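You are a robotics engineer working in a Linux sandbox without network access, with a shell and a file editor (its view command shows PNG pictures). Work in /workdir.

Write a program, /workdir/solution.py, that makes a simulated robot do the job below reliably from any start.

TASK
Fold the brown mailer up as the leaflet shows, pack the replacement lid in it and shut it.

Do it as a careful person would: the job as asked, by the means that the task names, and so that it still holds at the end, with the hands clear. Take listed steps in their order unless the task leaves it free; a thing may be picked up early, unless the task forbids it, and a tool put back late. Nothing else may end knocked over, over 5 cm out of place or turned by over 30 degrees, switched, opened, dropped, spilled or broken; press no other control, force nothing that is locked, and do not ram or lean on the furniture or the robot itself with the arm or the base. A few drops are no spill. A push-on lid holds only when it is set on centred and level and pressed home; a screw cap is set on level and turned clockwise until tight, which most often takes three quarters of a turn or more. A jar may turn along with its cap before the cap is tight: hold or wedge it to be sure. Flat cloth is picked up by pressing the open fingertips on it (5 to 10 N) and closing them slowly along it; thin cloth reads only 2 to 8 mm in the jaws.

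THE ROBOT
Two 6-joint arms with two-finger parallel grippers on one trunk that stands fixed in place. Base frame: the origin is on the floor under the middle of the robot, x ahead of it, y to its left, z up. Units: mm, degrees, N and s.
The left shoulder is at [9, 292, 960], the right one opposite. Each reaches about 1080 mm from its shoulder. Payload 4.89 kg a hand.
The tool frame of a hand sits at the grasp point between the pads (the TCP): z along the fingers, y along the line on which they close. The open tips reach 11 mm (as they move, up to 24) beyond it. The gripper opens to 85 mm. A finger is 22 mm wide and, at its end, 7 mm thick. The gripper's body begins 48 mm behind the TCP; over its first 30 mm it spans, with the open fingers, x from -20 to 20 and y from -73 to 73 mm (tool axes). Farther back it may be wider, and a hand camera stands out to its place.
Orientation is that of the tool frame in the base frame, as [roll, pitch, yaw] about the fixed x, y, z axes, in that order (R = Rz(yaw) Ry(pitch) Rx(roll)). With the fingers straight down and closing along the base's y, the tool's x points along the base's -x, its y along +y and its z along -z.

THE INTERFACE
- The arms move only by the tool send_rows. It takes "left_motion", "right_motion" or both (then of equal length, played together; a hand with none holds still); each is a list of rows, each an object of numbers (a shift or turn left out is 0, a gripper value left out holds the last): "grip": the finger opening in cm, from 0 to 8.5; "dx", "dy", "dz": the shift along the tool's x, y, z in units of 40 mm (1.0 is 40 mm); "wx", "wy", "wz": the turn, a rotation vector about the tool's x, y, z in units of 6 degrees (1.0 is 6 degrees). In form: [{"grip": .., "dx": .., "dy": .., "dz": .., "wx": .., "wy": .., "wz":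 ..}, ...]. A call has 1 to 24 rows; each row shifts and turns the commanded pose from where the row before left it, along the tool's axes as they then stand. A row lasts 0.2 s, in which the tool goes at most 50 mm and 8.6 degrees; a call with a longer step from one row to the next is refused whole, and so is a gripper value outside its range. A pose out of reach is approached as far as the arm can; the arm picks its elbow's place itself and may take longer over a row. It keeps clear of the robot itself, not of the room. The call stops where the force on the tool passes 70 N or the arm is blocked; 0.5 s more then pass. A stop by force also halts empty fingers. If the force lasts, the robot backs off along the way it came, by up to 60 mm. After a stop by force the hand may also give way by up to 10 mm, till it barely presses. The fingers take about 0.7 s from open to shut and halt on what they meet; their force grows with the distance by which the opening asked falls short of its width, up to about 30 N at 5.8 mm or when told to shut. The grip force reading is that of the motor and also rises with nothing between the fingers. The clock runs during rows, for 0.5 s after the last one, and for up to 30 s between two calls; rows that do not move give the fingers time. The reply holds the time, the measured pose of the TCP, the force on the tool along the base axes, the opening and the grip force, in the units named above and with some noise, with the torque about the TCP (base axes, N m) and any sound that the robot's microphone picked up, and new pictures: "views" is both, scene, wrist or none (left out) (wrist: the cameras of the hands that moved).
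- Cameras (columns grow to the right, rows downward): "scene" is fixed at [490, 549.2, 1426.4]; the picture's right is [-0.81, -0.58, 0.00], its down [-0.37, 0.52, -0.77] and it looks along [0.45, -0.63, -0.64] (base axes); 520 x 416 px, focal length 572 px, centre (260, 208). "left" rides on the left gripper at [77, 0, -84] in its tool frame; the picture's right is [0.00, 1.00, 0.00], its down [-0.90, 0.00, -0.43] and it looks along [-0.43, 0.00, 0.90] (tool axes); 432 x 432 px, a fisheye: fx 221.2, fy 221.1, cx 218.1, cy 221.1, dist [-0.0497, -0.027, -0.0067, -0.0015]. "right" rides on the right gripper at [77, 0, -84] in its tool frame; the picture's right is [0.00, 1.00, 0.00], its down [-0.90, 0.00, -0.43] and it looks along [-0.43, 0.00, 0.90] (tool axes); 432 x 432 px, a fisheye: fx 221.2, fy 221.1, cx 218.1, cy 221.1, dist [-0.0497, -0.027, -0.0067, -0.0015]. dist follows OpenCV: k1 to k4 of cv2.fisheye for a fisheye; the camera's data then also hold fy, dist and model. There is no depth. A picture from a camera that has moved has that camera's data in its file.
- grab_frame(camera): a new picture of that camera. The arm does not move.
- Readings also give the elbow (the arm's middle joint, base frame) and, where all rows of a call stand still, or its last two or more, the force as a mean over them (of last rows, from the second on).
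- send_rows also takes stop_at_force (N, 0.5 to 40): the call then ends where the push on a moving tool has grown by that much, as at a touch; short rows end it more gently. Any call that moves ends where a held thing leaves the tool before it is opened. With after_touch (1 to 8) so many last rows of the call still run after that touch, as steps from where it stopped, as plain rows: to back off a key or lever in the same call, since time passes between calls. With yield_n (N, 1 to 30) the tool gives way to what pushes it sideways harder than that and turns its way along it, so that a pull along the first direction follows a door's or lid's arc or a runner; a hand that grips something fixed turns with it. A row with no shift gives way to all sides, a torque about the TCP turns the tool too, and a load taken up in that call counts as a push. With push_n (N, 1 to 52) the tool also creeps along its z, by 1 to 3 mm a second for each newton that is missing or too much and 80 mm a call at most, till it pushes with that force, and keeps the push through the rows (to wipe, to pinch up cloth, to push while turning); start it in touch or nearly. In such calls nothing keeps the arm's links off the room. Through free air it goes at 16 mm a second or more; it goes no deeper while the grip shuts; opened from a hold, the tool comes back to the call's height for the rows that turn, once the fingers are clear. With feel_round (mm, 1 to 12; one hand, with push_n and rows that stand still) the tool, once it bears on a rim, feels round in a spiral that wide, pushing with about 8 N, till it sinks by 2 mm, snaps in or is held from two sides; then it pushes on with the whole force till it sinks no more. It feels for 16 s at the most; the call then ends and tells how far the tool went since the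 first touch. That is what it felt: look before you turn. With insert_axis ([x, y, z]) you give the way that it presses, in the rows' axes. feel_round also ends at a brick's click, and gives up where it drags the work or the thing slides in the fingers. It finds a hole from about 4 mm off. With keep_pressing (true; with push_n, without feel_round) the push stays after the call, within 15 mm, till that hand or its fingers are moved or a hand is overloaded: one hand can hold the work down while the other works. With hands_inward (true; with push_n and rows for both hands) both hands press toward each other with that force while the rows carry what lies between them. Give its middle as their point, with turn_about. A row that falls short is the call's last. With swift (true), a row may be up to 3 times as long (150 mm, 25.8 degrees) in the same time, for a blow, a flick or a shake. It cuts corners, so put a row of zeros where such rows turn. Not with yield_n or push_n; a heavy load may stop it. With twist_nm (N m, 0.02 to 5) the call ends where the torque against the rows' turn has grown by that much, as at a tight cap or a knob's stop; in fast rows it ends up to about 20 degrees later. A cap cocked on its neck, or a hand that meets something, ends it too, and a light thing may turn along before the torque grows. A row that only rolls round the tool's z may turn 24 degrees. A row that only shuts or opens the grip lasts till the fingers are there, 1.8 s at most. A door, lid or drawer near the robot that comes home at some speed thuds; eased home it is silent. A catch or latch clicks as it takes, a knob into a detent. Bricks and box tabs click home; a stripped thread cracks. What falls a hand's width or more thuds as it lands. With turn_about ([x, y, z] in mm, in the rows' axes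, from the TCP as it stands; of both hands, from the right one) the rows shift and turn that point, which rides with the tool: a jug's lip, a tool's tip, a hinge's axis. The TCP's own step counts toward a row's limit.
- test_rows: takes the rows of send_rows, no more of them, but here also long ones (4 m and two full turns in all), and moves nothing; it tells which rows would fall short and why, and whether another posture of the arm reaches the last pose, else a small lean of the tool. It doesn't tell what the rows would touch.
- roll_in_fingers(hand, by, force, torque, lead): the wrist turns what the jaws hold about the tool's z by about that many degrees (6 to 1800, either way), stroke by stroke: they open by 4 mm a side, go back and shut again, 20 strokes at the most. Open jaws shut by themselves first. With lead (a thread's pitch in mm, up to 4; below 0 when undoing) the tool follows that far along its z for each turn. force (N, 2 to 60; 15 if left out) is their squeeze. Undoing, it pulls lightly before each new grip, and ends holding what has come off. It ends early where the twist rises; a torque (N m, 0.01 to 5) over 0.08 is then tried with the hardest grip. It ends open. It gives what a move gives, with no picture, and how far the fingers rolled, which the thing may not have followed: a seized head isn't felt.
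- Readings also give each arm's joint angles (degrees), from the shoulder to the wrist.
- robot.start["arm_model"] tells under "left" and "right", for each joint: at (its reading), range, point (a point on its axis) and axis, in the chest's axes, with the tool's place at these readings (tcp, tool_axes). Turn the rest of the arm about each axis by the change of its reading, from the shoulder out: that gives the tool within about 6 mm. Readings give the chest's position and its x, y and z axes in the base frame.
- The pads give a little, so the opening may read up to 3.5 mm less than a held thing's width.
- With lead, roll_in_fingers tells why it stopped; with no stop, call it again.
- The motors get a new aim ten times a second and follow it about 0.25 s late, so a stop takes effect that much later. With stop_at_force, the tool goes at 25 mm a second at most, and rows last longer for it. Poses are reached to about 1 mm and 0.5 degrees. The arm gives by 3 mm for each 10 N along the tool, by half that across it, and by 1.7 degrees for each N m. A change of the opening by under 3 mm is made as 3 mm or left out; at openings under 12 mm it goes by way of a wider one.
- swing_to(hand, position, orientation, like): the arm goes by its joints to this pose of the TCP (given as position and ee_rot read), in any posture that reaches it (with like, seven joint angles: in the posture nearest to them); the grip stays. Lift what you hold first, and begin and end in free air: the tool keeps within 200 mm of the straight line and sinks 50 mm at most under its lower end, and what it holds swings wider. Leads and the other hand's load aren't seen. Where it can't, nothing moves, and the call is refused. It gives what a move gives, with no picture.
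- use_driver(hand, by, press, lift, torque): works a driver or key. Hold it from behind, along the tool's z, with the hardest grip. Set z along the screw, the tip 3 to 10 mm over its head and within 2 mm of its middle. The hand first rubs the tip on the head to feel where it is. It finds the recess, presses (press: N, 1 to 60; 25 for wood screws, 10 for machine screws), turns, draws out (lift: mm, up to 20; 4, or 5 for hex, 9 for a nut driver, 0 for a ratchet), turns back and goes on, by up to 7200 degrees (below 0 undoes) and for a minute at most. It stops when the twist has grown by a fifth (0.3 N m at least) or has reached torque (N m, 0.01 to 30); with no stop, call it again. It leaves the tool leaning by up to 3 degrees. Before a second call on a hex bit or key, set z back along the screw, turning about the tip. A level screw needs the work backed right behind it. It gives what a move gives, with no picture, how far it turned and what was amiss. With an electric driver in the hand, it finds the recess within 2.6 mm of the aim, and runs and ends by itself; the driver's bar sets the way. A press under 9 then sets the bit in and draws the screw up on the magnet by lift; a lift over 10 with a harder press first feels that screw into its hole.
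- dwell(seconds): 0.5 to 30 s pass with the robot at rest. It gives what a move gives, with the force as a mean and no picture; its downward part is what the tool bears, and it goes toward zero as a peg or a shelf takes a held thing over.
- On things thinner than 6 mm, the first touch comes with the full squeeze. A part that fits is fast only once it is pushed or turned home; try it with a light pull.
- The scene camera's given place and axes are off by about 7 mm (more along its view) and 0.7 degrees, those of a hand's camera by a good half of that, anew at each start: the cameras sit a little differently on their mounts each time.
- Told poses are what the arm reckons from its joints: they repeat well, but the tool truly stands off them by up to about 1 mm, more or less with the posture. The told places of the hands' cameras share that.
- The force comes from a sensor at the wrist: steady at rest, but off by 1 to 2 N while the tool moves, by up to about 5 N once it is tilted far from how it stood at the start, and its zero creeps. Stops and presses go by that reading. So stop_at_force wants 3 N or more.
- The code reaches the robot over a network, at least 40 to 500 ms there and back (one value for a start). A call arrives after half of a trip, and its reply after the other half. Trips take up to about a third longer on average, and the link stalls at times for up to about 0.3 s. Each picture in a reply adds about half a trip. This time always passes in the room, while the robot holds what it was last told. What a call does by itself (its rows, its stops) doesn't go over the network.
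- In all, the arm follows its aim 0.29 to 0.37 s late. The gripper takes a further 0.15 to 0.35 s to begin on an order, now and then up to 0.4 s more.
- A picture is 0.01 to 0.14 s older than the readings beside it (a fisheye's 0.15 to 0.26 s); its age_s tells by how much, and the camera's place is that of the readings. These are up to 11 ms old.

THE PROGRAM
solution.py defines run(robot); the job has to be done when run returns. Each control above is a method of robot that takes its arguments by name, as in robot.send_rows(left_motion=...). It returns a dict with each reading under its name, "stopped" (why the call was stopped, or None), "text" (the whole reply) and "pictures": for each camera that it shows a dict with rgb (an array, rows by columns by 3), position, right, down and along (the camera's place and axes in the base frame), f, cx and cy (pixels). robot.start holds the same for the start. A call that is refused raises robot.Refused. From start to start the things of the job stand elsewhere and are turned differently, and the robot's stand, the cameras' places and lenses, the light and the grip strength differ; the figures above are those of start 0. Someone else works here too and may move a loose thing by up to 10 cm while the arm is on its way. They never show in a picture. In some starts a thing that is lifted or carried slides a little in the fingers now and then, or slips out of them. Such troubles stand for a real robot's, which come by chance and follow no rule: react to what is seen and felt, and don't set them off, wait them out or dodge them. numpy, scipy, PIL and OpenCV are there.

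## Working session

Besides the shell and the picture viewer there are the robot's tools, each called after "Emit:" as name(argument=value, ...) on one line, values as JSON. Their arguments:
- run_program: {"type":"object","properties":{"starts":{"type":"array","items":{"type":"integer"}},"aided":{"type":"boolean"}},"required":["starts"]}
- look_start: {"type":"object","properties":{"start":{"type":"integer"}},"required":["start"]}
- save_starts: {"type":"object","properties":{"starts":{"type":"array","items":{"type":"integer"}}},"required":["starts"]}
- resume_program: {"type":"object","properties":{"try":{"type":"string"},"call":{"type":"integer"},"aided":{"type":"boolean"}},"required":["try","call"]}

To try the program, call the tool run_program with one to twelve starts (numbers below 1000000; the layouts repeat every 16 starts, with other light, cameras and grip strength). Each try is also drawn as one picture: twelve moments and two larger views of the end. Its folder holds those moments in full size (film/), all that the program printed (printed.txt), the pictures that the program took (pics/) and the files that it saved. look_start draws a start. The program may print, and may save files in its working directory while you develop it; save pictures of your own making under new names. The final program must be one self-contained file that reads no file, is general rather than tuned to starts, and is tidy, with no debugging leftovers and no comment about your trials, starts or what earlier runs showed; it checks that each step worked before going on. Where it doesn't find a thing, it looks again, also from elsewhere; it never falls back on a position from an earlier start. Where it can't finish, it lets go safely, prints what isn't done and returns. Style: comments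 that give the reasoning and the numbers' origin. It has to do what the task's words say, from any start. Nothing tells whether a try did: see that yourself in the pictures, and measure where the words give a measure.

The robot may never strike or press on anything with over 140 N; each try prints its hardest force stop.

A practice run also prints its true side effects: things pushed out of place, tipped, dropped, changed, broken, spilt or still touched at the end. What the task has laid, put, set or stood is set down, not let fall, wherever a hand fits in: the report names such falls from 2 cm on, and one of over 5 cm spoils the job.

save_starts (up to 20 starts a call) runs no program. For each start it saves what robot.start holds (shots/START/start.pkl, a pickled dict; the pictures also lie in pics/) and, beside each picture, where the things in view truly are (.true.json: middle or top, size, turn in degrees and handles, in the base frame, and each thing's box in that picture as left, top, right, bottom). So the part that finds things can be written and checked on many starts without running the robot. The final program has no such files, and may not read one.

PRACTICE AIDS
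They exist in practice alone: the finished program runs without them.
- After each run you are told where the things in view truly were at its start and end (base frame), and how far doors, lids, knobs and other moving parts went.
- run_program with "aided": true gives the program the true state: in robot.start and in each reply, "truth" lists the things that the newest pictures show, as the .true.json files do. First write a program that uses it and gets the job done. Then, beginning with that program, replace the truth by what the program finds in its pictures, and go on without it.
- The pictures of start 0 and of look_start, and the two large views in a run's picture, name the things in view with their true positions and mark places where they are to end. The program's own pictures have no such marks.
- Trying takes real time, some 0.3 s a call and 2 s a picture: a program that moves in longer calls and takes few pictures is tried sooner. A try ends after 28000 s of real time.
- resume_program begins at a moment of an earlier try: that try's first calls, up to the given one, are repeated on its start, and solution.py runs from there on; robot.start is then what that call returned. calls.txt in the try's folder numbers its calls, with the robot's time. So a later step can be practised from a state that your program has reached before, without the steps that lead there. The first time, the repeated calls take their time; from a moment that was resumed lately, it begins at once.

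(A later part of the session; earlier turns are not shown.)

Emit:
run_program(starts=[202,209,216,227])

```text
start 202: the program ran to its end; ended at 1706 s after 821 calls; force stops 0; side effects: none; picture: runs/080_start202/film.png
truly, at the start (base frame, mm): brown mailer middle [732.0, -92.0, 741.0], turned -67.0 degrees; replacement lid middle [686.0, -339.0, 756.0], turned 31.0 degrees; brown mailer inside top [735.0, -91.0, 743.0], turned -67.0 degrees; brown mailer left inner wall middle [659.0, 80.0, 741.0], turned to 0.0 degrees (shut 90.0, open 0.0); brown mailer left wall top middle [672.0, 51.0, 741.0], turned to 0.0 degrees (shut 90.0, open 0.0); brown mailer left front ear middle [610.0, -19.0, 741.0], turned to -0.0 degrees (shut 90.0, open 0.0); brown mailer left outer wall middle [684.0, 21.0, 741.0], turned to -0.0 degrees (shut 90.0, open 0.0); brown mailer left back ear middle [765.0, 46.0, 741.0], turned to 0.0 degrees (shut 90.0, open 0.0); brown mailer right front ear middle [699.0, -231.0, 741.0], turned to -0.0 degrees (shut 90.0, open 0.0); brown mailer front wall middle [653.0, -125.0, 741.0], turned to 0.0 degrees (shut 90.0, open 0.0); brown mailer left lid wing middle [849.0, 69.0, 741.0], turned to 0.0 degrees (shut 90.0, open 0.0); brown mailer back wall middle [811.0, -59.0, 741.0], turned to -0.0 degrees (shut 90.0, open 0.0); brown mailer right outer wall middle [779.0, -205.0, 741.0], turned to -0.0 degrees (shut 90.0, open 0.0); brown mailer right wall top middle [792.0, -235.0, 741.0], turned to 0.0 degrees (shut 90.0, open 0.0); brown mailer right inner wall middle [804.0, -264.0, 741.0], turned to 0.0 degrees (shut 90.0, open 0.0)
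truly, at the end (base frame, mm): brown mailer left wall top middle [658.0, 345.0, 799.0], turned to 93.2 degrees (shut 90.0, open 0.0); brown mailer left outer wall middle [658.0, 348.0, 771.0], turned to 89.5 degrees (shut 90.0, open 0.0); brown mailer left inner wall middle [659.0, 341.0, 771.0], turned to 86.1 degrees (shut 90.0, open 0.0); brown mailer lid middle [662.0, 255.0, 797.0], turned to 91.5 degrees (shut 90.0, open 0.0); brown mailer front wall middle [604.0, 253.0, 770.0], turned to 89.4 degrees (shut 90.0, open 0.0)
truly, parts that move: brown mailer left inner wall turns from 90 (shut) to 0 (open) degrees: 0 at the start, 0 to 100.1 on the way, 86.1 at the end; brown mailer left wall top turns from 90 (shut) to 0 (open) degrees: 0 at the start, 0 to 99.5 on the way, 93.2 at the end; brown mailer left front ear turns from 90 (shut) to 0 (open) degrees: -0 at the start, -48.4 to 151.2 on the way, 89.5 at the end; brown mailer left outer wall turns from 90 (shut) to 0 (open) degrees: -0 at the start, -0 to 90.4 on the way, 89.5 at the end; brown mailer left back ear turns from 90 (shut) to 0 (open) degrees: 0 at the start, -46.3 to 153.2 on the way, 89.5 at the end; brown mailer right front ear turns from 90 (shut) to 0 (open) degrees: -0 at the start, -48.4 to 149.4 on the way, 89.5 at the end; brown mailer front wall turns from 90 (shut) to 0 (open) degrees: 0 at the start, 0 to 151.9 on the way, 89.4 at the end; brown mailer left lid wing turns from 90 (shut) to 0 (open) degrees: 0 at the start, 0 to 160.9 on the way, 94.4 at the end

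start 209: the program ran to its end; ended at 1742 s after 825 calls; force stops 0; side effects: none; picture: runs/080_start209/film.png
truly, at the start (base frame, mm): brown mailer middle [730.0, -118.0, 741.0], turned -74.0 degrees; replacement lid middle [732.0, -417.0, 756.0], turned -124.0 degrees; brown mailer inside top [734.0, -117.0, 743.0], turned -74.0 degrees; brown mailer left front ear middle [618.0, -30.0, 741.0], turned to -0.0 degrees (shut 90.0, open 0.0); brown mailer left inner wall middle [679.0, 62.0, 741.0], turned to 0.0 degrees (shut 90.0, open 0.0); brown mailer left wall top middle [688.0, 31.0, 741.0], turned to 0.0 degrees (shut 90.0, open 0.0); brown mailer left outer wall middle [697.0, 0.0, 741.0], turned to -0.0 degrees (shut 90.0, open 0.0); brown mailer right front ear middle [680.0, -251.0, 741.0], turned to -0.0 degrees (shut 90.0, open 0.0); brown mailer front wall middle [648.0, -141.0, 741.0], turned to 0.0 degrees (shut 90.0, open 0.0); brown mailer left back ear middle [780.0, 15.0, 741.0], turned to 0.0 degrees (shut 90.0, open 0.0); brown mailer right inner wall middle [780.0, -298.0, 741.0], turned to 0.0 degrees (shut 90.0, open 0.0); brown mailer right wall top middle [772.0, -267.0, 741.0], turned to 0.0 degrees (shut 90.0, open 0.0); brown mailer right outer wall middle [763.0, -236.0, 741.0], turned to -0.0 degrees (shut 90.0, open 0.0); brown mailer back wall middle [812.0, -95.0, 741.0], turned to -0.0 degrees (shut 90.0, open 0.0); brown mailer left lid wing middle [866.0, 28.0, 741.0], turned to 0.0 degrees (shut 90.0, open 0.0)
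truly, at the end (base frame, mm): brown mailer left wall top middle [660.0, 328.0, 799.0], turned to 93.0 degrees (shut 90.0, open 0.0); brown mailer left outer wall middle [660.0, 331.0, 771.0], turned to 89.5 degrees (shut 90.0, open 0.0); brown mailer left inner wall middle [660.0, 324.0, 771.0], turned to 86.3 degrees (shut 90.0, open 0.0); brown mailer lid middle [662.0, 237.0, 797.0], turned to 91.5 degrees (shut 90.0, open 0.0); brown mailer front wall middle [605.0, 236.0, 770.0], turned to 89.4 degrees (shut 90.0, open 0.0)
truly, parts that move: brown mailer left front ear turns from 90 (shut) to 0 (open) degrees: -0 at the start, -29.9 to 149 on the way, 89.5 at the end; brown mailer left inner wall turns from 90 (shut) to 0 (open) degrees: 0 at the start, 0 to 110 on the way, 86.3 at the end; brown mailer left wall top turns from 90 (shut) to 0 (open) degrees: 0 at the start, 0 to 99.3 on the way, 93 at the end; brown mailer left outer wall turns from 90 (shut) to 0 (open) degrees: -0 at the start, -0 to 90.4 on the way, 89.5 at the end; brown mailer right front ear turns from 90 (shut) to 0 (open) degrees: -0 at the start, -29.9 to 150.9 on the way, 89.5 at the end; brown mailer front wall turns from 90 (shut) to 0 (open) degrees: 0 at the start, 0 to 147.4 on the way, 89.4 at the end; brown mailer left back ear turns from 90 (shut) to 0 (open) degrees: 0 at the start, -51.1 to 148.4 on the way, 89.5 at the end; brown mailer right inner wall turns from 90 (shut) to 0 (open) degrees: 0 at the start, 0 to 110.4 on the way, 88.4 at the end

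start 216: the program ran to its end; ended at 1874 s after 870 calls; force stops 0; side effects: none; picture: runs/080_start216/film.png
truly, at the start (base frame, mm): brown mailer middle [469.0, 646.0, 741.0], turned -37.0 degrees; replacement lid middle [594.0, 353.0, 756.0], turned 47.0 degrees; brown mailer inside top [471.0, 649.0, 743.0], turned -37.0 degrees; brown mailer left inner wall middle [320.0, 759.0, 741.0], turned to 0.0 degrees (shut 90.0, open 0.0); brown mailer left wall top middle [345.0, 739.0, 741.0], turned to 0.0 degrees (shut 90.0, open 0.0); brown mailer left outer wall middle [371.0, 720.0, 741.0], turned to -0.0 degrees (shut 90.0, open 0.0); brown mailer left back ear middle [428.0, 782.0, 741.0], turned to 0.0 degrees (shut 90.0, open 0.0); brown mailer left front ear middle [326.0, 648.0, 741.0], turned to -0.0 degrees (shut 90.0, open 0.0); brown mailer left lid wing middle [489.0, 844.0, 741.0], turned to 0.0 degrees (shut 90.0, open 0.0); brown mailer back wall middle [520.0, 714.0, 741.0], turned to -0.0 degrees (shut 90.0, open 0.0); brown mailer front wall middle [417.0, 578.0, 741.0], turned to 0.0 degrees (shut 90.0, open 0.0); brown mailer lid middle [571.0, 781.0, 741.0], turned to -0.0 degrees (shut 90.0, open 0.0); brown mailer tuck flap middle [619.0, 845.0, 741.0], turned to -0.0 degrees (shut 90.0, open 0.0); brown mailer right back ear middle [611.0, 644.0, 741.0], turned to 0.0 degrees (shut 90.0, open 0.0); brown mailer right outer wall middle [567.0, 572.0, 741.0], turned to -0.0 degrees (shut 90.0, open 0.0); brown mailer right front ear middle [510.0, 510.0, 741.0], turned to -0.0 degrees (shut 90.0, open 0.0)
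truly, at the end (base frame, mm): brown mailer middle [590.0, 343.0, 741.0], turned -45.0 degrees; brown mailer left wall top middle [527.0, 407.0, 799.0], turned to 93.6 degrees (shut 90.0, open 0.0); brown mailer left outer wall middle [524.0, 409.0, 771.0], turned to 89.5 degrees (shut 90.0, open 0.0); brown mailer left inner wall middle [529.0, 404.0, 771.0], turned to 85.7 degrees (shut 90.0, open 0.0); brown mailer back wall middle [630.0, 382.0, 771.0], turned to 91.0 degrees (shut 90.0, open 0.0); brown mailer lid middle [591.0, 343.0, 797.0], turned to 91.4 degrees (shut 90.0, open 0.0); leaflet middle [790.0, 833.0, 873.0], turned -63.0 degrees; brown mailer front wall middle [550.0, 303.0, 770.0], turned to 89.4 degrees (shut 90.0, open 0.0); brown mailer right wall top middle [654.0, 279.0, 799.0], turned to 90.9 degrees (shut 90.0, open 0.0)
truly, parts that move: brown mailer left inner wall turns from 90 (shut) to 0 (open) degrees: 0 at the start, 0 to 98.8 on the way, 85.7 at the end; brown mailer left wall top turns from 90 (shut) to 0 (open) degrees: 0 at the start, 0 to 99.5 on the way, 93.6 at the end; brown mailer left outer wall turns from 90 (shut) to 0 (open) degrees: -0 at the start, -0 to 90.4 on the way, 89.5 at the end; brown mailer left back ear turns from 90 (shut) to 0 (open) degrees: 0 at the start, -54.3 to 146.6 on the way, 89.5 at the end; brown mailer left front ear turns from 90 (shut) to 0 (open) degrees: -0 at the start, -27.9 to 150.3 on the way, 89.5 at the end; brown mailer left lid wing turns from 90 (shut) to 0 (open) degrees: 0 at the start, 0 to 160.3 on the way, 93.9 at the end; brown mailer back wall turns from 90 (shut) to 0 (open) degrees: -0 at the start, -0 to 153.5 on the way, 91 at the end; brown mailer front wall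 turns from 90 (shut) to 0 (open) degrees: 0 at the start, -0.6 to 147 on the way, 89.4 at the end

start 227: the program ran to its end; ended at 1975 s after 874 calls; force stops 0; side effects: none; picture: runs/080_start227/film.png
truly, at the start (base frame, mm): brown mailer middle [598.0, 566.0, 741.0], turned 8.0 degrees; replacement lid middle [692.0, 350.0, 756.0], turned 157.0 degrees; brown mailer inside top [597.0, 570.0, 743.0], turned 8.0 degrees; brown mailer left front ear middle [496.0, 467.0, 741.0], turned to -0.0 degrees (shut 90.0, open 0.0); brown mailer left wall top middle [445.0, 544.0, 741.0], turned to 0.0 degrees (shut 90.0, open 0.0); brown mailer left outer wall middle [477.0, 549.0, 741.0], turned to -0.0 degrees (shut 90.0, open 0.0); brown mailer left inner wall middle [413.0, 540.0, 741.0], turned to 0.0 degrees (shut 90.0, open 0.0); brown mailer left back ear middle [472.0, 633.0, 741.0], turned to 0.0 degrees (shut 90.0, open 0.0); brown mailer front wall middle [610.0, 482.0, 741.0], turned to 0.0 degrees (shut 90.0, open 0.0); brown mailer back wall middle [586.0, 651.0, 741.0], turned to -0.0 degrees (shut 90.0, open 0.0); brown mailer left lid wing middle [471.0, 720.0, 741.0], turned to 0.0 degrees (shut 90.0, open 0.0); brown mailer right front ear middle [723.0, 499.0, 741.0], turned to -0.0 degrees (shut 90.0, open 0.0); brown mailer lid middle [574.0, 734.0, 741.0], turned to -0.0 degrees (shut 90.0, open 0.0); brown mailer right outer wall middle [719.0, 584.0, 741.0], turned to -0.0 degrees (shut 90.0, open 0.0); brown mailer right back ear middle [700.0, 666.0, 741.0], turned to 0.0 degrees (shut 90.0, open 0.0); brown mailer right wall top middle [751.0, 588.0, 741.0], turned to 0.0 degrees (shut 90.0, open 0.0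)
truly, at the end (base frame, mm): brown mailer left wall top middle [543.0, 454.0, 799.0], turned to 93.0 degrees (shut 90.0, open 0.0); brown mailer left outer wall middle [541.0, 457.0, 771.0], turned to 89.5 degrees (shut 90.0, open 0.0); brown mailer left inner wall middle [546.0, 452.0, 771.0], turned to 86.3 degrees (shut 90.0, open 0.0); brown mailer lid middle [612.0, 396.0, 797.0], turned to 91.4 degrees (shut 90.0, open 0.0); brown mailer back wall middle [648.0, 438.0, 771.0], turned to 91.0 degrees (shut 90.0, open 0.0); brown mailer front wall middle [574.0, 352.0, 770.0], turned to 89.4 degrees (shut 90.0, open 0.0); brown mailer right wall top middle [680.0, 336.0, 799.0], turned to 90.8 degrees (shut 90.0, open 0.0)
truly, parts that move: brown mailer left front ear turns from 90 (shut) to 0 (open) degrees: -0 at the start, -34.6 to 147 on the way, 89.5 at the end; brown mailer left wall top turns from 90 (shut) to 0 (open) degrees: 0 at the start, 0 to 99.4 on the way, 93 at the end; brown mailer left outer wall turns from 90 (shut) to 0 (open) degrees: -0 at the start, -0 to 90.4 on the way, 89.5 at the end; brown mailer left inner wall turns from 90 (shut) to 0 (open) degrees: 0 at the start, 0 to 109.4 on the way, 86.3 at the end; brown mailer left back ear turns from 90 (shut) to 0 (open) degrees: 0 at the start, -46.4 to 151.4 on the way, 89.5 at the end; brown mailer front wall turns from 90 (shut) to 0 (open) degrees: 0 at the start, 0 to 148.4 on the way, 89.4 at the end; brown mailer back wall turns from 90 (shut) to 0 (open) degrees: -0 at the start, -0 to 151.4 on the way, 91 at the end; brown mailer left lid wing turns from 90 (shut) to 0 (open) degrees: 0 at the start, 0 to 159.6 on the way, 94.9 at the end
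```

```bash
cd /workdir && cp solution.py my/solution_080.py && for d in runs/080_*; do echo $d; cat $d/printed.txt; done; ls runs/080_start202 runs/080_start202/film; head -c 1500 runs/080_start202/calls.txt
```

```text
runs/080_start202
runs/080_start209
runs/080_start216
runs/080_start227
runs/080_start202:
calls.txt
film
film.png
pics
printed.txt
solution.py

runs/080_start202/film:
00_0s.png
01_55s.png
02_110s.png
03_162s.png
04_259s.png
05_409s.png
06_630s.png
07_821s.png
08_1011s.png
09_1183s.png
10_1453s.png
11_1706s.png
1 3.1 s send_rows
2 5.5 s send_rows
3 6.7 s send_rows
4 7.9 s send_rows
5 9.2 s send_rows
6 10.3 s dwell
7 10.5 s grab_frame
8 13.8 s send_rows
9 15.0 s send_rows
10 16.2 s send_rows
11 17.5 s send_rows
12 18.6 s dwell
13 18.7 s grab_frame
14 23.8 s send_rows
15 25.0 s send_rows
16 26.1 s dwell
17 26.3 s grab_frame
18 31.3 s send_rows
19 32.5 s send_rows
20 33.7 s send_rows
21 34.9 s send_rows
22 36.0 s dwell
23 36.2 s grab_frame
24 37.9 s grab_frame
25 38.0 s grab_frame
26 38.2 s grab_frame
27 43.3 s send_rows
28 44.5 s send_rows
29 45.8 s send_rows
30 48.8 s send_rows
31 49.9 s dwell
32 50.1 s grab_frame
33 53.2 s send_rows
34 54.5 s dwell
35 54.7 s grab_frame
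36 57.0 s send_rows
37 58.8 s send_rows
38 62.2 s send_rows
39 63.4 s send_rows
40 64.6 s send_rows
41 70.2 s send_rows
42 74.6 s send_rows
43 76.5 s send_rows
44 79.5 s send_rows
45 80.7 s send_rows
46 81.9 s send_rows
47 83.1 s send_rows
48 87.7 s send_rows
49 88.9 s send_rows
50 90.0 s dwell
51 90.1 s grab_frame
52 96.4 s send_rows
53 97.6 s send_rows
54 100.7 s send_rows
55 101.9 s send_rows
56 103.1 s send_rows
57 104.3 s send_rows
58 110.0 s send_rows
59 115.6 s send_rows
60 117.6 s send_rows
61 119.4 s send_rows
62 122.1 s send_rows
63 123.3 s send_rows
64 127.3 s send_rows
65 128.5 s send_rows
66 129.7 s dwell
67 129.8 s grab_frame
68 134.2 s send_rows
69 135.4 s send_rows
70 136.7 s send_rows
71 137.9 s send_rows
72 143.5 s send_rows
73 149.1 s send_rows
74 150.9 s send_rows
75 152.9 s send_rows
76 154.2 s se
```

View /workdir/runs/080_start216/film.png

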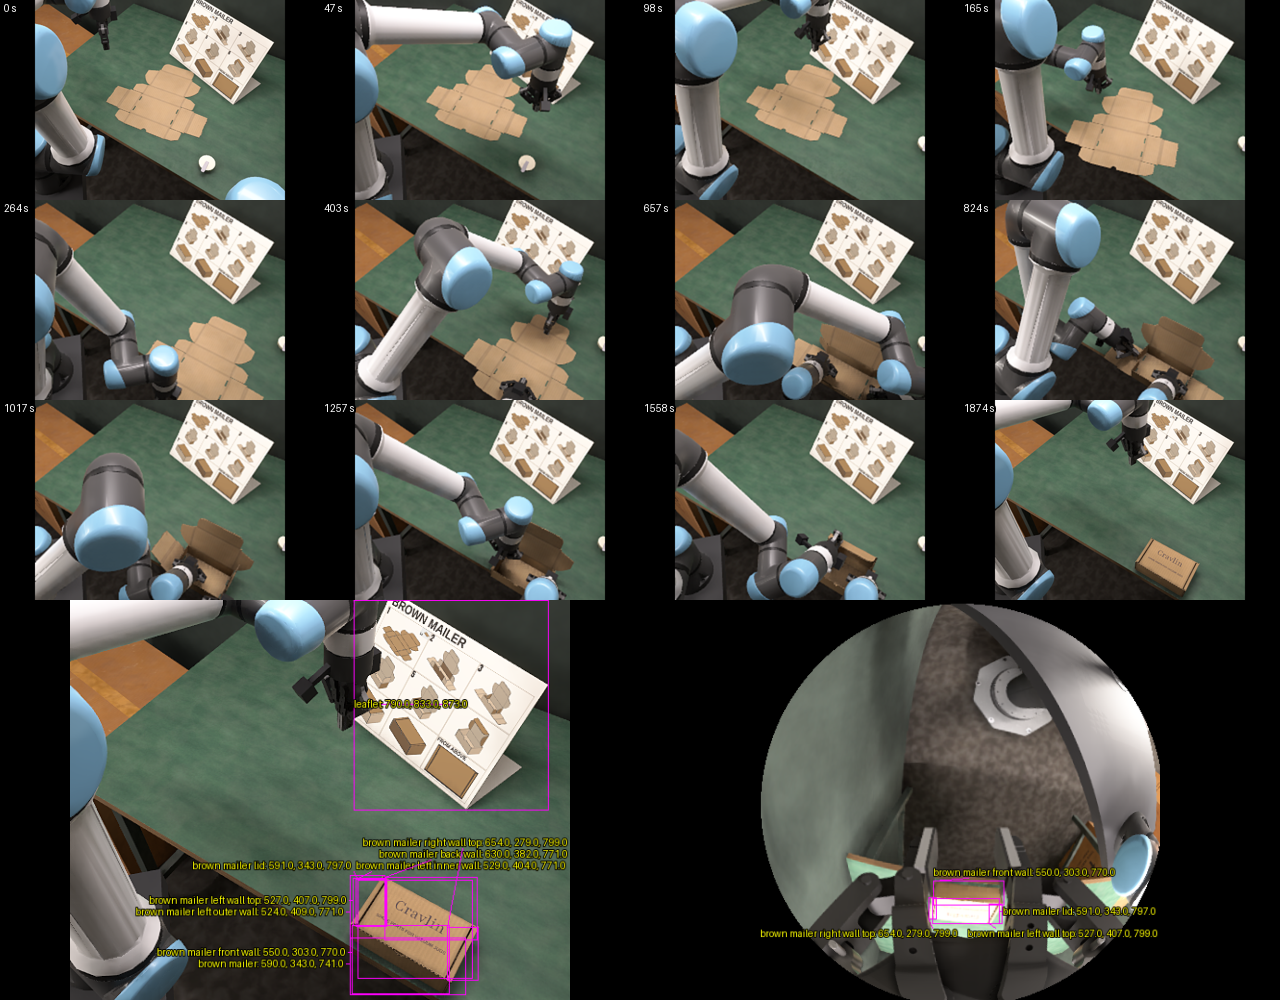

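```bash
cd /workdir && cat my/solution_full_dev.py && cp my/solution_full_dev.py solution.py
```

```text
import sys; sys.path.insert(0,'/workdir')
from dev import *
def run(robot):
    j=Dev(robot); j.quiet=('flat 1','item close 1','item 1'); j.only=('survey','item ','flat','trouble','push from')
    try: j.finish()
    except Trouble as e:
        log('TROUBLE',e); j.mark('trouble')
```

Emit:
run_program(starts=[240,241,242,243,244,245,246,247], aided=true)

```text
start 240: the program ran to its end; ended at 1705 s after 860 calls; force stops 0; side effects: none; picture: runs/081_start240/film.png
truly, at the start (base frame, mm): brown mailer middle [783.0, -115.0, 741.0], turned -50.0 degrees; replacement lid middle [722.0, -381.0, 756.0], turned 53.0 degrees; brown mailer inside top [786.0, -112.0, 743.0], turned -50.0 degrees; brown mailer left inner wall middle [664.0, 29.0, 741.0], turned to 0.0 degrees (shut 90.0, open 0.0); brown mailer left wall top middle [685.0, 4.0, 741.0], turned to 0.0 degrees (shut 90.0, open 0.0); brown mailer left front ear middle [645.0, -80.0, 741.0], turned to -0.0 degrees (shut 90.0, open 0.0); brown mailer left outer wall middle [705.0, -21.0, 741.0], turned to -0.0 degrees (shut 90.0, open 0.0); brown mailer left back ear middle [775.0, 27.0, 741.0], turned to 0.0 degrees (shut 90.0, open 0.0); brown mailer front wall middle [718.0, -169.0, 741.0], turned to 0.0 degrees (shut 90.0, open 0.0); brown mailer left lid wing middle [849.0, 73.0, 741.0], turned to 0.0 degrees (shut 90.0, open 0.0); brown mailer back wall middle [849.0, -60.0, 741.0], turned to -0.0 degrees (shut 90.0, open 0.0); brown mailer right front ear middle [792.0, -257.0, 741.0], turned to -0.0 degrees (shut 90.0, open 0.0)
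truly, at the end (base frame, mm): brown mailer left wall top middle [662.0, 346.0, 799.0], turned to 93.4 degrees (shut 90.0, open 0.0); brown mailer left outer wall middle [662.0, 349.0, 771.0], turned to 89.5 degrees (shut 90.0, open 0.0); brown mailer left inner wall middle [662.0, 342.0, 771.0], turned to 85.9 degrees (shut 90.0, open 0.0); brown mailer lid middle [666.0, 256.0, 797.0], turned to 91.4 degrees (shut 90.0, open 0.0); brown mailer front wall middle [608.0, 254.0, 770.0], turned to 89.4 degrees (shut 90.0, open 0.0)
truly, parts that move: brown mailer left inner wall turns from 90 (shut) to 0 (open) degrees: 0 at the start, 0 to 101.3 on the way, 85.9 at the end; brown mailer left wall top turns from 90 (shut) to 0 (open) degrees: 0 at the start, 0 to 99.4 on the way, 93.4 at the end; brown mailer left front ear turns from 90 (shut) to 0 (open) degrees: -0 at the start, -31.2 to 145.1 on the way, 89.5 at the end; brown mailer left outer wall turns from 90 (shut) to 0 (open) degrees: -0 at the start, -0 to 90.4 on the way, 89.5 at the end; brown mailer left back ear turns from 90 (shut) to 0 (open) degrees: 0 at the start, -46.7 to 152.5 on the way, 89.5 at the end; brown mailer front wall turns from 90 (shut) to 0 (open) degrees: 0 at the start, 0 to 147.7 on the way, 89.4 at the end; brown mailer left lid wing turns from 90 (shut) to 0 (open) degrees: 0 at the start, 0 to 160.9 on the way, 95.9 at the end; brown mailer back wall turns from 90 (shut) to 0 (open) degrees: -0 at the start, -0 to 151.5 on the way, 91.1 at the end

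start 241: the program ran to its end; ended at 1667 s after 895 calls; force stops 0; side effects: none; picture: runs/081_start241/film.png
truly, at the start (base frame, mm): brown mailer middle [730.0, -118.0, 741.0], turned -74.0 degrees; replacement lid middle [732.0, -416.0, 756.0], turned -124.0 degrees; brown mailer inside top [734.0, -117.0, 743.0], turned -74.0 degrees; brown mailer left inner wall middle [679.0, 62.0, 741.0], turned to 0.0 degrees (shut 90.0, open 0.0); brown mailer left front ear middle [618.0, -30.0, 741.0], turned to -0.0 degrees (shut 90.0, open 0.0); brown mailer left wall top middle [688.0, 31.0, 741.0], turned to 0.0 degrees (shut 90.0, open 0.0); brown mailer left outer wall middle [697.0, 0.0, 741.0], turned to -0.0 degrees (shut 90.0, open 0.0); brown mailer left back ear middle [780.0, 16.0, 741.0], turned to 0.0 degrees (shut 90.0, open 0.0); brown mailer front wall middle [648.0, -141.0, 741.0], turned to 0.0 degrees (shut 90.0, open 0.0); brown mailer back wall middle [812.0, -94.0, 741.0], turned to -0.0 degrees (shut 90.0, open 0.0); brown mailer right front ear middle [680.0, -251.0, 741.0], turned to -0.0 degrees (shut 90.0, open 0.0); brown mailer left lid wing middle [866.0, 28.0, 741.0], turned to 0.0 degrees (shut 90.0, open 0.0)
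truly, at the end (base frame, mm): brown mailer left wall top middle [660.0, 339.0, 799.0], turned to 92.9 degrees (shut 90.0, open 0.0); brown mailer left outer wall middle [660.0, 342.0, 771.0], turned to 89.5 degrees (shut 90.0, open 0.0); brown mailer left inner wall middle [660.0, 335.0, 771.0], turned to 86.4 degrees (shut 90.0, open 0.0); brown mailer lid middle [664.0, 249.0, 797.0], turned to 91.5 degrees (shut 90.0, open 0.0); brown mailer front wall middle [606.0, 247.0, 770.0], turned to 89.4 degrees (shut 90.0, open 0.0)
truly, parts that move: brown mailer left inner wall turns from 90 (shut) to 0 (open) degrees: 0 at the start, 0 to 109.8 on the way, 86.4 at the end; brown mailer left front ear turns from 90 (shut) to 0 (open) degrees: -0 at the start, -27.9 to 146.2 on the way, 89.5 at the end; brown mailer left wall top turns from 90 (shut) to 0 (open) degrees: 0 at the start, 0 to 99.2 on the way, 92.9 at the end; brown mailer left outer wall turns from 90 (shut) to 0 (open) degrees: -0 at the start, -0 to 90.4 on the way, 89.5 at the end; brown mailer left back ear turns from 90 (shut) to 0 (open) degrees: 0 at the start, -51.5 to 148.8 on the way, 89.5 at the end; brown mailer front wall turns from 90 (shut) to 0 (open) degrees: 0 at the start, 0 to 147 on the way, 89.4 at the end; brown mailer back wall turns from 90 (shut) to 0 (open) degrees: -0 at the start, -0 to 152.8 on the way, 90.9 at the end; brown mailer right front ear turns from 90 (shut) to 0 (open) degrees: -0 at the start, -27.9 to 152.3 on the way, 89.5 at the end

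start 242: the program ran to its end; ended at 1850 s after 826 calls; force stops 0; side effects: none; picture: runs/081_start242/film.png
truly, at the start (base frame, mm): brown mailer middle [704.0, 99.0, 741.0], turned -82.0 degrees; replacement lid middle [779.0, -208.0, 756.0], turned -92.0 degrees; brown mailer inside top [708.0, 100.0, 743.0], turned -82.0 degrees; brown mailer left front ear middle [604.0, 201.0, 741.0], turned to -0.0 degrees (shut 90.0, open 0.0); brown mailer left wall top middle [682.0, 253.0, 741.0], turned to 0.0 degrees (shut 90.0, open 0.0); brown mailer left inner wall middle [678.0, 284.0, 741.0], turned to 0.0 degrees (shut 90.0, open 0.0); brown mailer left outer wall middle [687.0, 221.0, 741.0], turned to -0.0 degrees (shut 90.0, open 0.0); brown mailer front wall middle [619.0, 87.0, 741.0], turned to 0.0 degrees (shut 90.0, open 0.0); brown mailer left back ear middle [771.0, 225.0, 741.0], turned to 0.0 degrees (shut 90.0, open 0.0); brown mailer back wall middle [789.0, 111.0, 741.0], turned to -0.0 degrees (shut 90.0, open 0.0); brown mailer left lid wing middle [858.0, 225.0, 741.0], turned to 0.0 degrees (shut 90.0, open 0.0); brown mailer right inner wall middle [730.0, -86.0, 741.0], turned to 0.0 degrees (shut 90.0, open 0.0); brown mailer right front ear middle [637.0, -26.0, 741.0], turned to -0.0 degrees (shut 90.0, open 0.0); brown mailer right wall top middle [726.0, -54.0, 741.0], turned to 0.0 degrees (shut 90.0, open 0.0); brown mailer lid middle [872.0, 123.0, 741.0], turned to -0.0 degrees (shut 90.0, open 0.0); brown mailer right outer wall middle [721.0, -22.0, 741.0], turned to -0.0 degrees (shut 90.0, open 0.0)
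truly, at the end (base frame, mm): brown mailer left wall top middle [667.0, 331.0, 799.0], turned to 93.2 degrees (shut 90.0, open 0.0); brown mailer left outer wall middle [667.0, 334.0, 771.0], turned to 89.5 degrees (shut 90.0, open 0.0); brown mailer left inner wall middle [667.0, 327.0, 771.0], turned to 86.1 degrees (shut 90.0, open 0.0); brown mailer left lid wing middle [668.0, 321.0, 776.0], turned to 95.7 degrees (shut 90.0, open 0.0); brown mailer lid middle [667.0, 241.0, 797.0], turned to 91.4 degrees (shut 90.0, open 0.0); brown mailer front wall middle [610.0, 241.0, 770.0], turned to 89.4 degrees (shut 90.0, open 0.0); brown mailer tuck flap middle [613.0, 241.0, 769.0], turned to 88.1 degrees (shut 90.0, open 0.0)
truly, parts that move: brown mailer left front ear turns from 90 (shut) to 0 (open) degrees: -0 at the start, -43.2 to 147.9 on the way, 89.5 at the end; brown mailer left wall top turns from 90 (shut) to 0 (open) degrees: 0 at the start, -0.1 to 99.5 on the way, 93.2 at the end; brown mailer left inner wall turns from 90 (shut) to 0 (open) degrees: 0 at the start, 0 to 109.7 on the way, 86.1 at the end; brown mailer left outer wall turns from 90 (shut) to 0 (open) degrees: -0 at the start, -0 to 90.4 on the way, 89.5 at the end; brown mailer front wall turns from 90 (shut) to 0 (open) degrees: 0 at the start, 0 to 150.6 on the way, 89.4 at the end; brown mailer left back ear turns from 90 (shut) to 0 (open) degrees: 0 at the start, -38.1 to 154.7 on the way, 89.5 at the end; brown mailer back wall turns from 90 (shut) to 0 (open) degrees: -0 at the start, -0 to 149.3 on the way, 91 at the end; brown mailer left lid wing turns from 90 (shut) to 0 (open) degrees: 0 at the start, 0 to 161.6 on the way, 95.7 at the end

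start 243: the program ran to its end; ended at 1730 s after 881 calls; force stops 0; side effects: none; picture: runs/081_start243/film.png
truly, at the start (base frame, mm): brown mailer middle [598.0, 566.0, 741.0], turned 8.0 degrees; replacement lid middle [691.0, 350.0, 756.0], turned 157.0 degrees; brown mailer inside top [597.0, 570.0, 743.0], turned 8.0 degrees; brown mailer left back ear middle [472.0, 633.0, 741.0], turned to 0.0 degrees (shut 90.0, open 0.0); brown mailer left lid wing middle [471.0, 720.0, 741.0], turned to 0.0 degrees (shut 90.0, open 0.0); brown mailer left wall top middle [444.0, 544.0, 741.0], turned to 0.0 degrees (shut 90.0, open 0.0); brown mailer left outer wall middle [476.0, 549.0, 741.0], turned to -0.0 degrees (shut 90.0, open 0.0); brown mailer left inner wall middle [413.0, 540.0, 741.0], turned to 0.0 degrees (shut 90.0, open 0.0); brown mailer back wall middle [586.0, 651.0, 741.0], turned to -0.0 degrees (shut 90.0, open 0.0); brown mailer lid middle [574.0, 734.0, 741.0], turned to -0.0 degrees (shut 90.0, open 0.0); brown mailer left front ear middle [496.0, 467.0, 741.0], turned to -0.0 degrees (shut 90.0, open 0.0); brown mailer tuck flap middle [562.0, 814.0, 741.0], turned to -0.0 degrees (shut 90.0, open 0.0); brown mailer front wall middle [610.0, 482.0, 741.0], turned to 0.0 degrees (shut 90.0, open 0.0); brown mailer right lid wing middle [676.0, 750.0, 741.0], turned to 0.0 degrees (shut 90.0, open 0.0); brown mailer right back ear middle [699.0, 666.0, 741.0], turned to 0.0 degrees (shut 90.0, open 0.0); brown mailer right outer wall middle [719.0, 584.0, 741.0], turned to -0.0 degrees (shut 90.0, open 0.0)
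truly, at the end (base frame, mm): brown mailer left wall top middle [550.0, 462.0, 799.0], turned to 93.1 degrees (shut 90.0, open 0.0); brown mailer left outer wall middle [548.0, 464.0, 771.0], turned to 89.5 degrees (shut 90.0, open 0.0); brown mailer left lid wing middle [558.0, 455.0, 776.0], turned to 96.0 degrees (shut 90.0, open 0.0); brown mailer left inner wall middle [553.0, 459.0, 771.0], turned to 86.2 degrees (shut 90.0, open 0.0); brown mailer lid middle [614.0, 399.0, 797.0], turned to 91.5 degrees (shut 90.0, open 0.0); brown mailer back wall middle [653.0, 438.0, 771.0], turned to 91.0 degrees (shut 90.0, open 0.0); brown mailer front wall middle [574.0, 358.0, 770.0], turned to 89.4 degrees (shut 90.0, open 0.0); brown mailer right wall top middle [678.0, 335.0, 800.0], turned to 85.4 degrees (shut 90.0, open 0.0)
truly, parts that move: brown mailer left back ear turns from 90 (shut) to 0 (open) degrees: 0 at the start, -51.2 to 148.8 on the way, 89.5 at the end; brown mailer left lid wing turns from 90 (shut) to 0 (open) degrees: 0 at the start, 0 to 161.1 on the way, 96 at the end; brown mailer left wall top turns from 90 (shut) to 0 (open) degrees: 0 at the start, 0 to 99.5 on the way, 93.1 at the end; brown mailer left outer wall turns from 90 (shut) to 0 (open) degrees: -0 at the start, -0 to 90.4 on the way, 89.5 at the end; brown mailer left inner wall turns from 90 (shut) to 0 (open) degrees: 0 at the start, 0 to 109.3 on the way, 86.2 at the end; brown mailer back wall turns from 90 (shut) to 0 (open) degrees: -0 at the start, -0 to 152.7 on the way, 91 at the end; brown mailer lid turns from 90 (shut) to 0 (open) degrees: -0 at the start, -61.9 to 91.5 on the way, 91.5 at the end; brown mailer left front ear turns from 90 (shut) to 0 (open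) degrees: -0 at the start, -33 to 150.6 on the way, 89.5 at the end

start 244: the program ran to its end; ended at 1628 s after 880 calls; force stops 0; side effects: none; picture: runs/081_start244/film.png
truly, at the start (base frame, mm): brown mailer middle [565.0, 548.0, 741.0], turned -54.0 degrees; brown mailer inside top [568.0, 551.0, 743.0], turned -54.0 degrees; brown mailer left front ear middle [430.0, 592.0, 741.0], turned to -0.0 degrees (shut 90.0, open 0.0); brown mailer front wall middle [496.0, 499.0, 741.0], turned to 0.0 degrees (shut 90.0, open 0.0); brown mailer left outer wall middle [494.0, 648.0, 741.0], turned to -0.0 degrees (shut 90.0, open 0.0); brown mailer left wall top middle [475.0, 674.0, 741.0], turned to 0.0 degrees (shut 90.0, open 0.0); brown mailer left inner wall middle [456.0, 700.0, 741.0], turned to 0.0 degrees (shut 90.0, open 0.0); brown mailer right front ear middle [564.0, 406.0, 741.0], turned to -0.0 degrees (shut 90.0, open 0.0); brown mailer left back ear middle [567.0, 691.0, 741.0], turned to 0.0 degrees (shut 90.0, open 0.0); brown mailer back wall middle [635.0, 598.0, 741.0], turned to -0.0 degrees (shut 90.0, open 0.0); brown mailer right outer wall middle [636.0, 449.0, 741.0], turned to -0.0 degrees (shut 90.0, open 0.0); brown mailer right wall top middle [655.0, 422.0, 741.0], turned to 0.0 degrees (shut 90.0, open 0.0); brown mailer right back ear middle [700.0, 504.0, 741.0], turned to 0.0 degrees (shut 90.0, open 0.0); brown mailer left lid wing middle [643.0, 731.0, 741.0], turned to 0.0 degrees (shut 90.0, open 0.0); brown mailer right inner wall middle [674.0, 396.0, 741.0], turned to 0.0 degrees (shut 90.0, open 0.0); brown mailer lid middle [703.0, 647.0, 741.0], turned to -0.0 degrees (shut 90.0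, open 0.0)
truly, at the end (base frame, mm): brown mailer left wall top middle [526.0, 410.0, 800.0], turned to 90.4 degrees (shut 90.0, open 0.0); brown mailer left outer wall middle [523.0, 412.0, 771.0], turned to 89.5 degrees (shut 90.0, open 0.0); brown mailer left lid wing middle [532.0, 404.0, 776.0], turned to 91.2 degrees (shut 90.0, open 0.0); brown mailer left inner wall middle [528.0, 407.0, 771.0], turned to 88.9 degrees (shut 90.0, open 0.0); brown mailer back wall middle [629.0, 386.0, 771.0], turned to 91.0 degrees (shut 90.0, open 0.0); brown mailer lid middle [590.0, 347.0, 797.0], turned to 91.4 degrees (shut 90.0, open 0.0); leaflet middle [797.0, 844.0, 873.0], turned -40.0 degrees; brown mailer front wall middle [550.0, 306.0, 770.0], turned to 89.4 degrees (shut 90.0, open 0.0); brown mailer right wall top middle [654.0, 283.0, 800.0], turned to 84.8 degrees (shut 90.0, open 0.0)
truly, parts that move: brown mailer left front ear turns from 90 (shut) to 0 (open) degrees: -0 at the start, -34.3 to 148.8 on the way, 89.5 at the end; brown mailer front wall turns from 90 (shut) to 0 (open) degrees: 0 at the start, 0 to 148.4 on the way, 89.4 at the end; brown mailer left outer wall turns from 90 (shut) to 0 (open) degrees: -0 at the start, -0 to 90.4 on the way, 89.5 at the end; brown mailer left wall top turns from 90 (shut) to 0 (open) degrees: 0 at the start, 0 to 99.4 on the way, 90.4 at the end; brown mailer left inner wall turns from 90 (shut) to 0 (open) degrees: 0 at the start, 0 to 108.2 on the way, 88.9 at the end; brown mailer right front ear turns from 90 (shut) to 0 (open) degrees: -0 at the start, -34.3 to 153.7 on the way, 89.5 at the end; brown mailer left back ear turns from 90 (shut) to 0 (open) degrees: 0 at the start, -48.9 to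 149.1 on the way, 89.5 at the end; brown mailer back wall turns from 90 (shut) to 0 (open) degrees: -0 at the start, -0 to 152 on the way, 91 at the end

start 245: the program ran to its end; ended at 1774 s after 953 calls; force stops 0; side effects: none; picture: runs/081_start245/film.png
truly, at the start (base frame, mm): brown mailer middle [488.0, 555.0, 741.0], turned -51.0 degrees; replacement lid middle [680.0, 354.0, 756.0], turned 130.0 degrees; brown mailer inside top [491.0, 557.0, 743.0], turned -51.0 degrees; brown mailer left outer wall middle [410.0, 649.0, 741.0], turned to -0.0 degrees (shut 90.0, open 0.0); brown mailer left wall top middle [390.0, 675.0, 741.0], turned to 0.0 degrees (shut 90.0, open 0.0); brown mailer left back ear middle [480.0, 697.0, 741.0], turned to 0.0 degrees (shut 90.0, open 0.0); brown mailer left inner wall middle [369.0, 699.0, 741.0], turned to 0.0 degrees (shut 90.0, open 0.0); brown mailer left front ear middle [350.0, 590.0, 741.0], turned to -0.0 degrees (shut 90.0, open 0.0); brown mailer back wall middle [554.0, 609.0, 741.0], turned to -0.0 degrees (shut 90.0, open 0.0); brown mailer left lid wing middle [554.0, 742.0, 741.0], turned to 0.0 degrees (shut 90.0, open 0.0); brown mailer front wall middle [422.0, 501.0, 741.0], turned to -0.0 degrees (shut 90.0, open 0.0); brown mailer lid middle [619.0, 662.0, 741.0], turned to -0.0 degrees (shut 90.0, open 0.0); brown mailer right back ear middle [625.0, 519.0, 741.0], turned to 0.0 degrees (shut 90.0, open 0.0); brown mailer tuck flap middle [681.0, 713.0, 741.0], turned to -0.0 degrees (shut 90.0, open 0.0); brown mailer right outer wall middle [565.0, 460.0, 741.0], turned to -0.0 degrees (shut 90.0, open 0.0); brown mailer right lid wing middle [685.0, 582.0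, 741.0], turned to 0.0 degrees (shut 90.0, open 0.0)
truly, at the end (base frame, mm): brown mailer middle [621.0, 377.0, 741.0], turned -39.0 degrees; replacement lid middle [620.0, 374.0, 759.0], turned 90.0 degrees; brown mailer left lid wing middle [564.0, 433.0, 833.0], turned to 95.8 degrees (shut 90.0, open 0.0); brown mailer left wall top middle [551.0, 434.0, 799.0], turned to 93.0 degrees (shut 90.0, open 0.0); brown mailer left outer wall middle [549.0, 437.0, 771.0], turned to 89.5 degrees (shut 90.0, open 0.0); brown mailer lid middle [636.0, 396.0, 844.0], turned to 35.4 degrees (shut 90.0, open 0.0); brown mailer left inner wall middle [554.0, 432.0, 771.0], turned to 86.3 degrees (shut 90.0, open 0.0); brown mailer tuck flap middle [601.0, 353.0, 880.0], turned to 74.4 degrees (shut 90.0, open 0.0); brown mailer back wall middle [657.0, 421.0, 771.0], turned to 90.2 degrees (shut 90.0, open 0.0); leaflet middle [778.0, 915.0, 873.0], turned -26.0 degrees; brown mailer front wall middle [585.0, 333.0, 770.0], turned to 89.8 degrees (shut 90.0, open 0.0)
truly, parts that move: brown mailer left outer wall turns from 90 (shut) to 0 (open) degrees: -0 at the start, -0 to 90.4 on the way, 89.5 at the end; brown mailer left wall top turns from 90 (shut) to 0 (open) degrees: 0 at the start, 0 to 99.6 on the way, 93 at the end; brown mailer left back ear turns from 90 (shut) to 0 (open) degrees: 0 at the start, -49.1 to 149.4 on the way, 89.5 at the end; brown mailer left inner wall turns from 90 (shut) to 0 (open) degrees: 0 at the start, 0 to 98.8 on the way, 86.3 at the end; brown mailer left front ear turns from 90 (shut) to 0 (open) degrees: -0 at the start, -38.5 to 150.8 on the way, 89.5 at the end; brown mailer back wall turns from 90 (shut) to 0 (open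) degrees: -0 at the start, -0 to 152.1 on the way, 90.2 at the end; brown mailer left lid wing turns from 90 (shut) to 0 (open) degrees: 0 at the start, 0 to 161.3 on the way, 95.8 at the end; brown mailer front wall turns from 90 (shut) to 0 (open) degrees: -0 at the start, -0 to 149.4 on the way, 89.8 at the end

start 246: the program ran to its end; ended at 2095 s after 871 calls; force stops 0; side effects: none; picture: runs/081_start246/film.png
truly, at the start (base frame, mm): brown mailer middle [805.0, -13.0, 741.0], turned 178.0 degrees; replacement lid middle [827.0, -348.0, 756.0], turned 179.0 degrees; brown mailer inside top [804.0, -17.0, 743.0], turned 178.0 degrees; brown mailer right front ear middle [693.0, 75.0, 741.0], turned to -0.0 degrees (shut 90.0, open 0.0); brown mailer right inner wall middle [618.0, -6.0, 741.0], turned to 0.0 degrees (shut 90.0, open 0.0); brown mailer right wall top middle [650.0, -7.0, 741.0], turned to -0.0 degrees (shut 90.0, open 0.0); brown mailer right lid wing middle [695.0, -180.0, 741.0], turned to 0.0 degrees (shut 90.0, open 0.0); brown mailer front wall middle [808.0, 72.0, 741.0], turned to -0.0 degrees (shut 90.0, open 0.0); brown mailer right outer wall middle [682.0, -9.0, 741.0], turned to 0.0 degrees (shut 90.0, open 0.0); brown mailer tuck flap middle [795.0, -263.0, 741.0], turned to -0.0 degrees (shut 90.0, open 0.0); brown mailer right back ear middle [687.0, -93.0, 741.0], turned to 0.0 degrees (shut 90.0, open 0.0); brown mailer lid middle [798.0, -183.0, 741.0], turned to -0.0 degrees (shut 90.0, open 0.0); brown mailer left front ear middle [923.0, 66.0, 741.0], turned to -0.0 degrees (shut 90.0, open 0.0); brown mailer back wall middle [801.0, -99.0, 741.0], turned to -0.0 degrees (shut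 90.0, open 0.0)
truly, at the end (base frame, mm): brown mailer left wall top middle [664.0, 329.0, 799.0], turned to 93.5 degrees (shut 90.0, open 0.0); brown mailer left outer wall middle [664.0, 332.0, 771.0], turned to 89.5 degrees (shut 90.0, open 0.0); brown mailer left inner wall middle [664.0, 325.0, 771.0], turned to 85.8 degrees (shut 90.0, open 0.0); brown mailer lid middle [663.0, 238.0, 797.0], turned to 91.4 degrees (shut 90.0, open 0.0); brown mailer front wall middle [605.0, 240.0, 770.0], turned to 89.4 degrees (shut 90.0, open 0.0)
truly, parts that move: brown mailer right front ear turns from 90 (shut) to 0 (open) degrees: -0 at the start, -27.9 to 152.2 on the way, 89.5 at the end; brown mailer right inner wall turns from 90 (shut) to 0 (open) degrees: 0 at the start, 0 to 109.7 on the way, 89 at the end; brown mailer right wall top turns from 90 (shut) to 0 (open) degrees: -0 at the start, -0 to 99.4 on the way, 90.3 at the end; brown mailer right lid wing turns from 90 (shut) to 0 (open) degrees: 0 at the start, 0 to 163.6 on the way, 97.1 at the end; brown mailer front wall turns from 90 (shut) to 0 (open) degrees: -0 at the start, -0 to 146.8 on the way, 89.4 at the end; brown mailer right outer wall turns from 90 (shut) to 0 (open) degrees: 0 at the start, 0 to 90.4 on the way, 89.5 at the end; brown mailer tuck flap turns from 90 (shut) to 0 (open) degrees: -0 at the start, -22.4 to 112.8 on the way, 88.1 at the end; brown mailer right back ear turns from 90 (shut) to 0 (open) degrees: 0 at the start, -46.2 to 150.6 on the way, 89.5 at the end

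start 247: the program ran to its end; ended at 1710 s after 864 calls; force stops 0; side effects: none; picture: runs/081_start247/film.png
truly, at the start (base frame, mm): brown mailer middle [534.0, 653.0, 741.0], turned -2.0 degrees; replacement lid middle [800.0, 258.0, 756.0], turned 1.0 degrees; brown mailer inside top [534.0, 657.0, 743.0], turned -2.0 degrees; brown mailer left front ear middle [416.0, 573.0, 741.0], turned to -0.0 degrees (shut 90.0, open 0.0); brown mailer front wall middle [531.0, 568.0, 741.0], turned to 0.0 degrees (shut 90.0, open 0.0); brown mailer left outer wall middle [411.0, 657.0, 741.0], turned to -0.0 degrees (shut 90.0, open 0.0); brown mailer left wall top middle [379.0, 659.0, 741.0], turned to 0.0 degrees (shut 90.0, open 0.0); brown mailer left inner wall middle [347.0, 660.0, 741.0], turned to 0.0 degrees (shut 90.0, open 0.0); brown mailer right front ear middle [645.0, 564.0, 741.0], turned to -0.0 degrees (shut 90.0, open 0.0); brown mailer left back ear middle [422.0, 741.0, 741.0], turned to 0.0 degrees (shut 90.0, open 0.0); brown mailer back wall middle [537.0, 738.0, 741.0], turned to -0.0 degrees (shut 90.0, open 0.0); brown mailer right outer wall middle [656.0, 648.0, 741.0], turned to -0.0 degrees (shut 90.0, open 0.0); brown mailer right wall top middle [689.0, 647.0, 741.0], turned to 0.0 degrees (shut 90.0, open 0.0); brown mailer right inner wall middle [720.0, 646.0, 741.0], turned to 0.0 degrees (shut 90.0, open 0.0)
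truly, at the end (base frame, mm): brown mailer left wall top middle [544.0, 459.0, 799.0], turned to 92.7 degrees (shut 90.0, open 0.0); brown mailer left outer wall middle [542.0, 461.0, 771.0], turned to 89.5 degrees (shut 90.0, open 0.0); brown mailer left inner wall middle [547.0, 456.0, 771.0], turned to 86.6 degrees (shut 90.0, open 0.0); brown mailer lid middle [609.0, 396.0, 797.0], turned to 91.4 degrees (shut 90.0, open 0.0); brown mailer back wall middle [648.0, 436.0, 771.0], turned to 91.0 degrees (shut 90.0, open 0.0); brown mailer front wall middle [569.0, 355.0, 770.0], turned to 89.4 degrees (shut 90.0, open 0.0); brown mailer right wall top middle [673.0, 333.0, 799.0], turned to 91.1 degrees (shut 90.0, open 0.0)
truly, parts that move: brown mailer left front ear turns from 90 (shut) to 0 (open) degrees: -0 at the start, -34.6 to 151.5 on the way, 89.5 at the end; brown mailer front wall turns from 90 (shut) to 0 (open) degrees: 0 at the start, 0 to 148.5 on the way, 89.4 at the end; brown mailer left outer wall turns from 90 (shut) to 0 (open) degrees: -0 at the start, -0 to 90.4 on the way, 89.5 at the end; brown mailer left wall top turns from 90 (shut) to 0 (open) degrees: 0 at the start, 0 to 99.6 on the way, 92.7 at the end; brown mailer left inner wall turns from 90 (shut) to 0 (open) degrees: 0 at the start, 0 to 109.9 on the way, 86.6 at the end; brown mailer right front ear turns from 90 (shut) to 0 (open) degrees: -0 at the start, -34.6 to 150.5 on the way, 89.5 at the end; brown mailer left back ear turns from 90 (shut) to 0 (open) degrees: 0 at the start, -51.2 to 152.4 on the way, 89.5 at the end; brown mailer back wall turns from 90 (shut) to 0 (open) degrees: -0 at the start, -0 to 152.6 on the way, 91 at the end
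```

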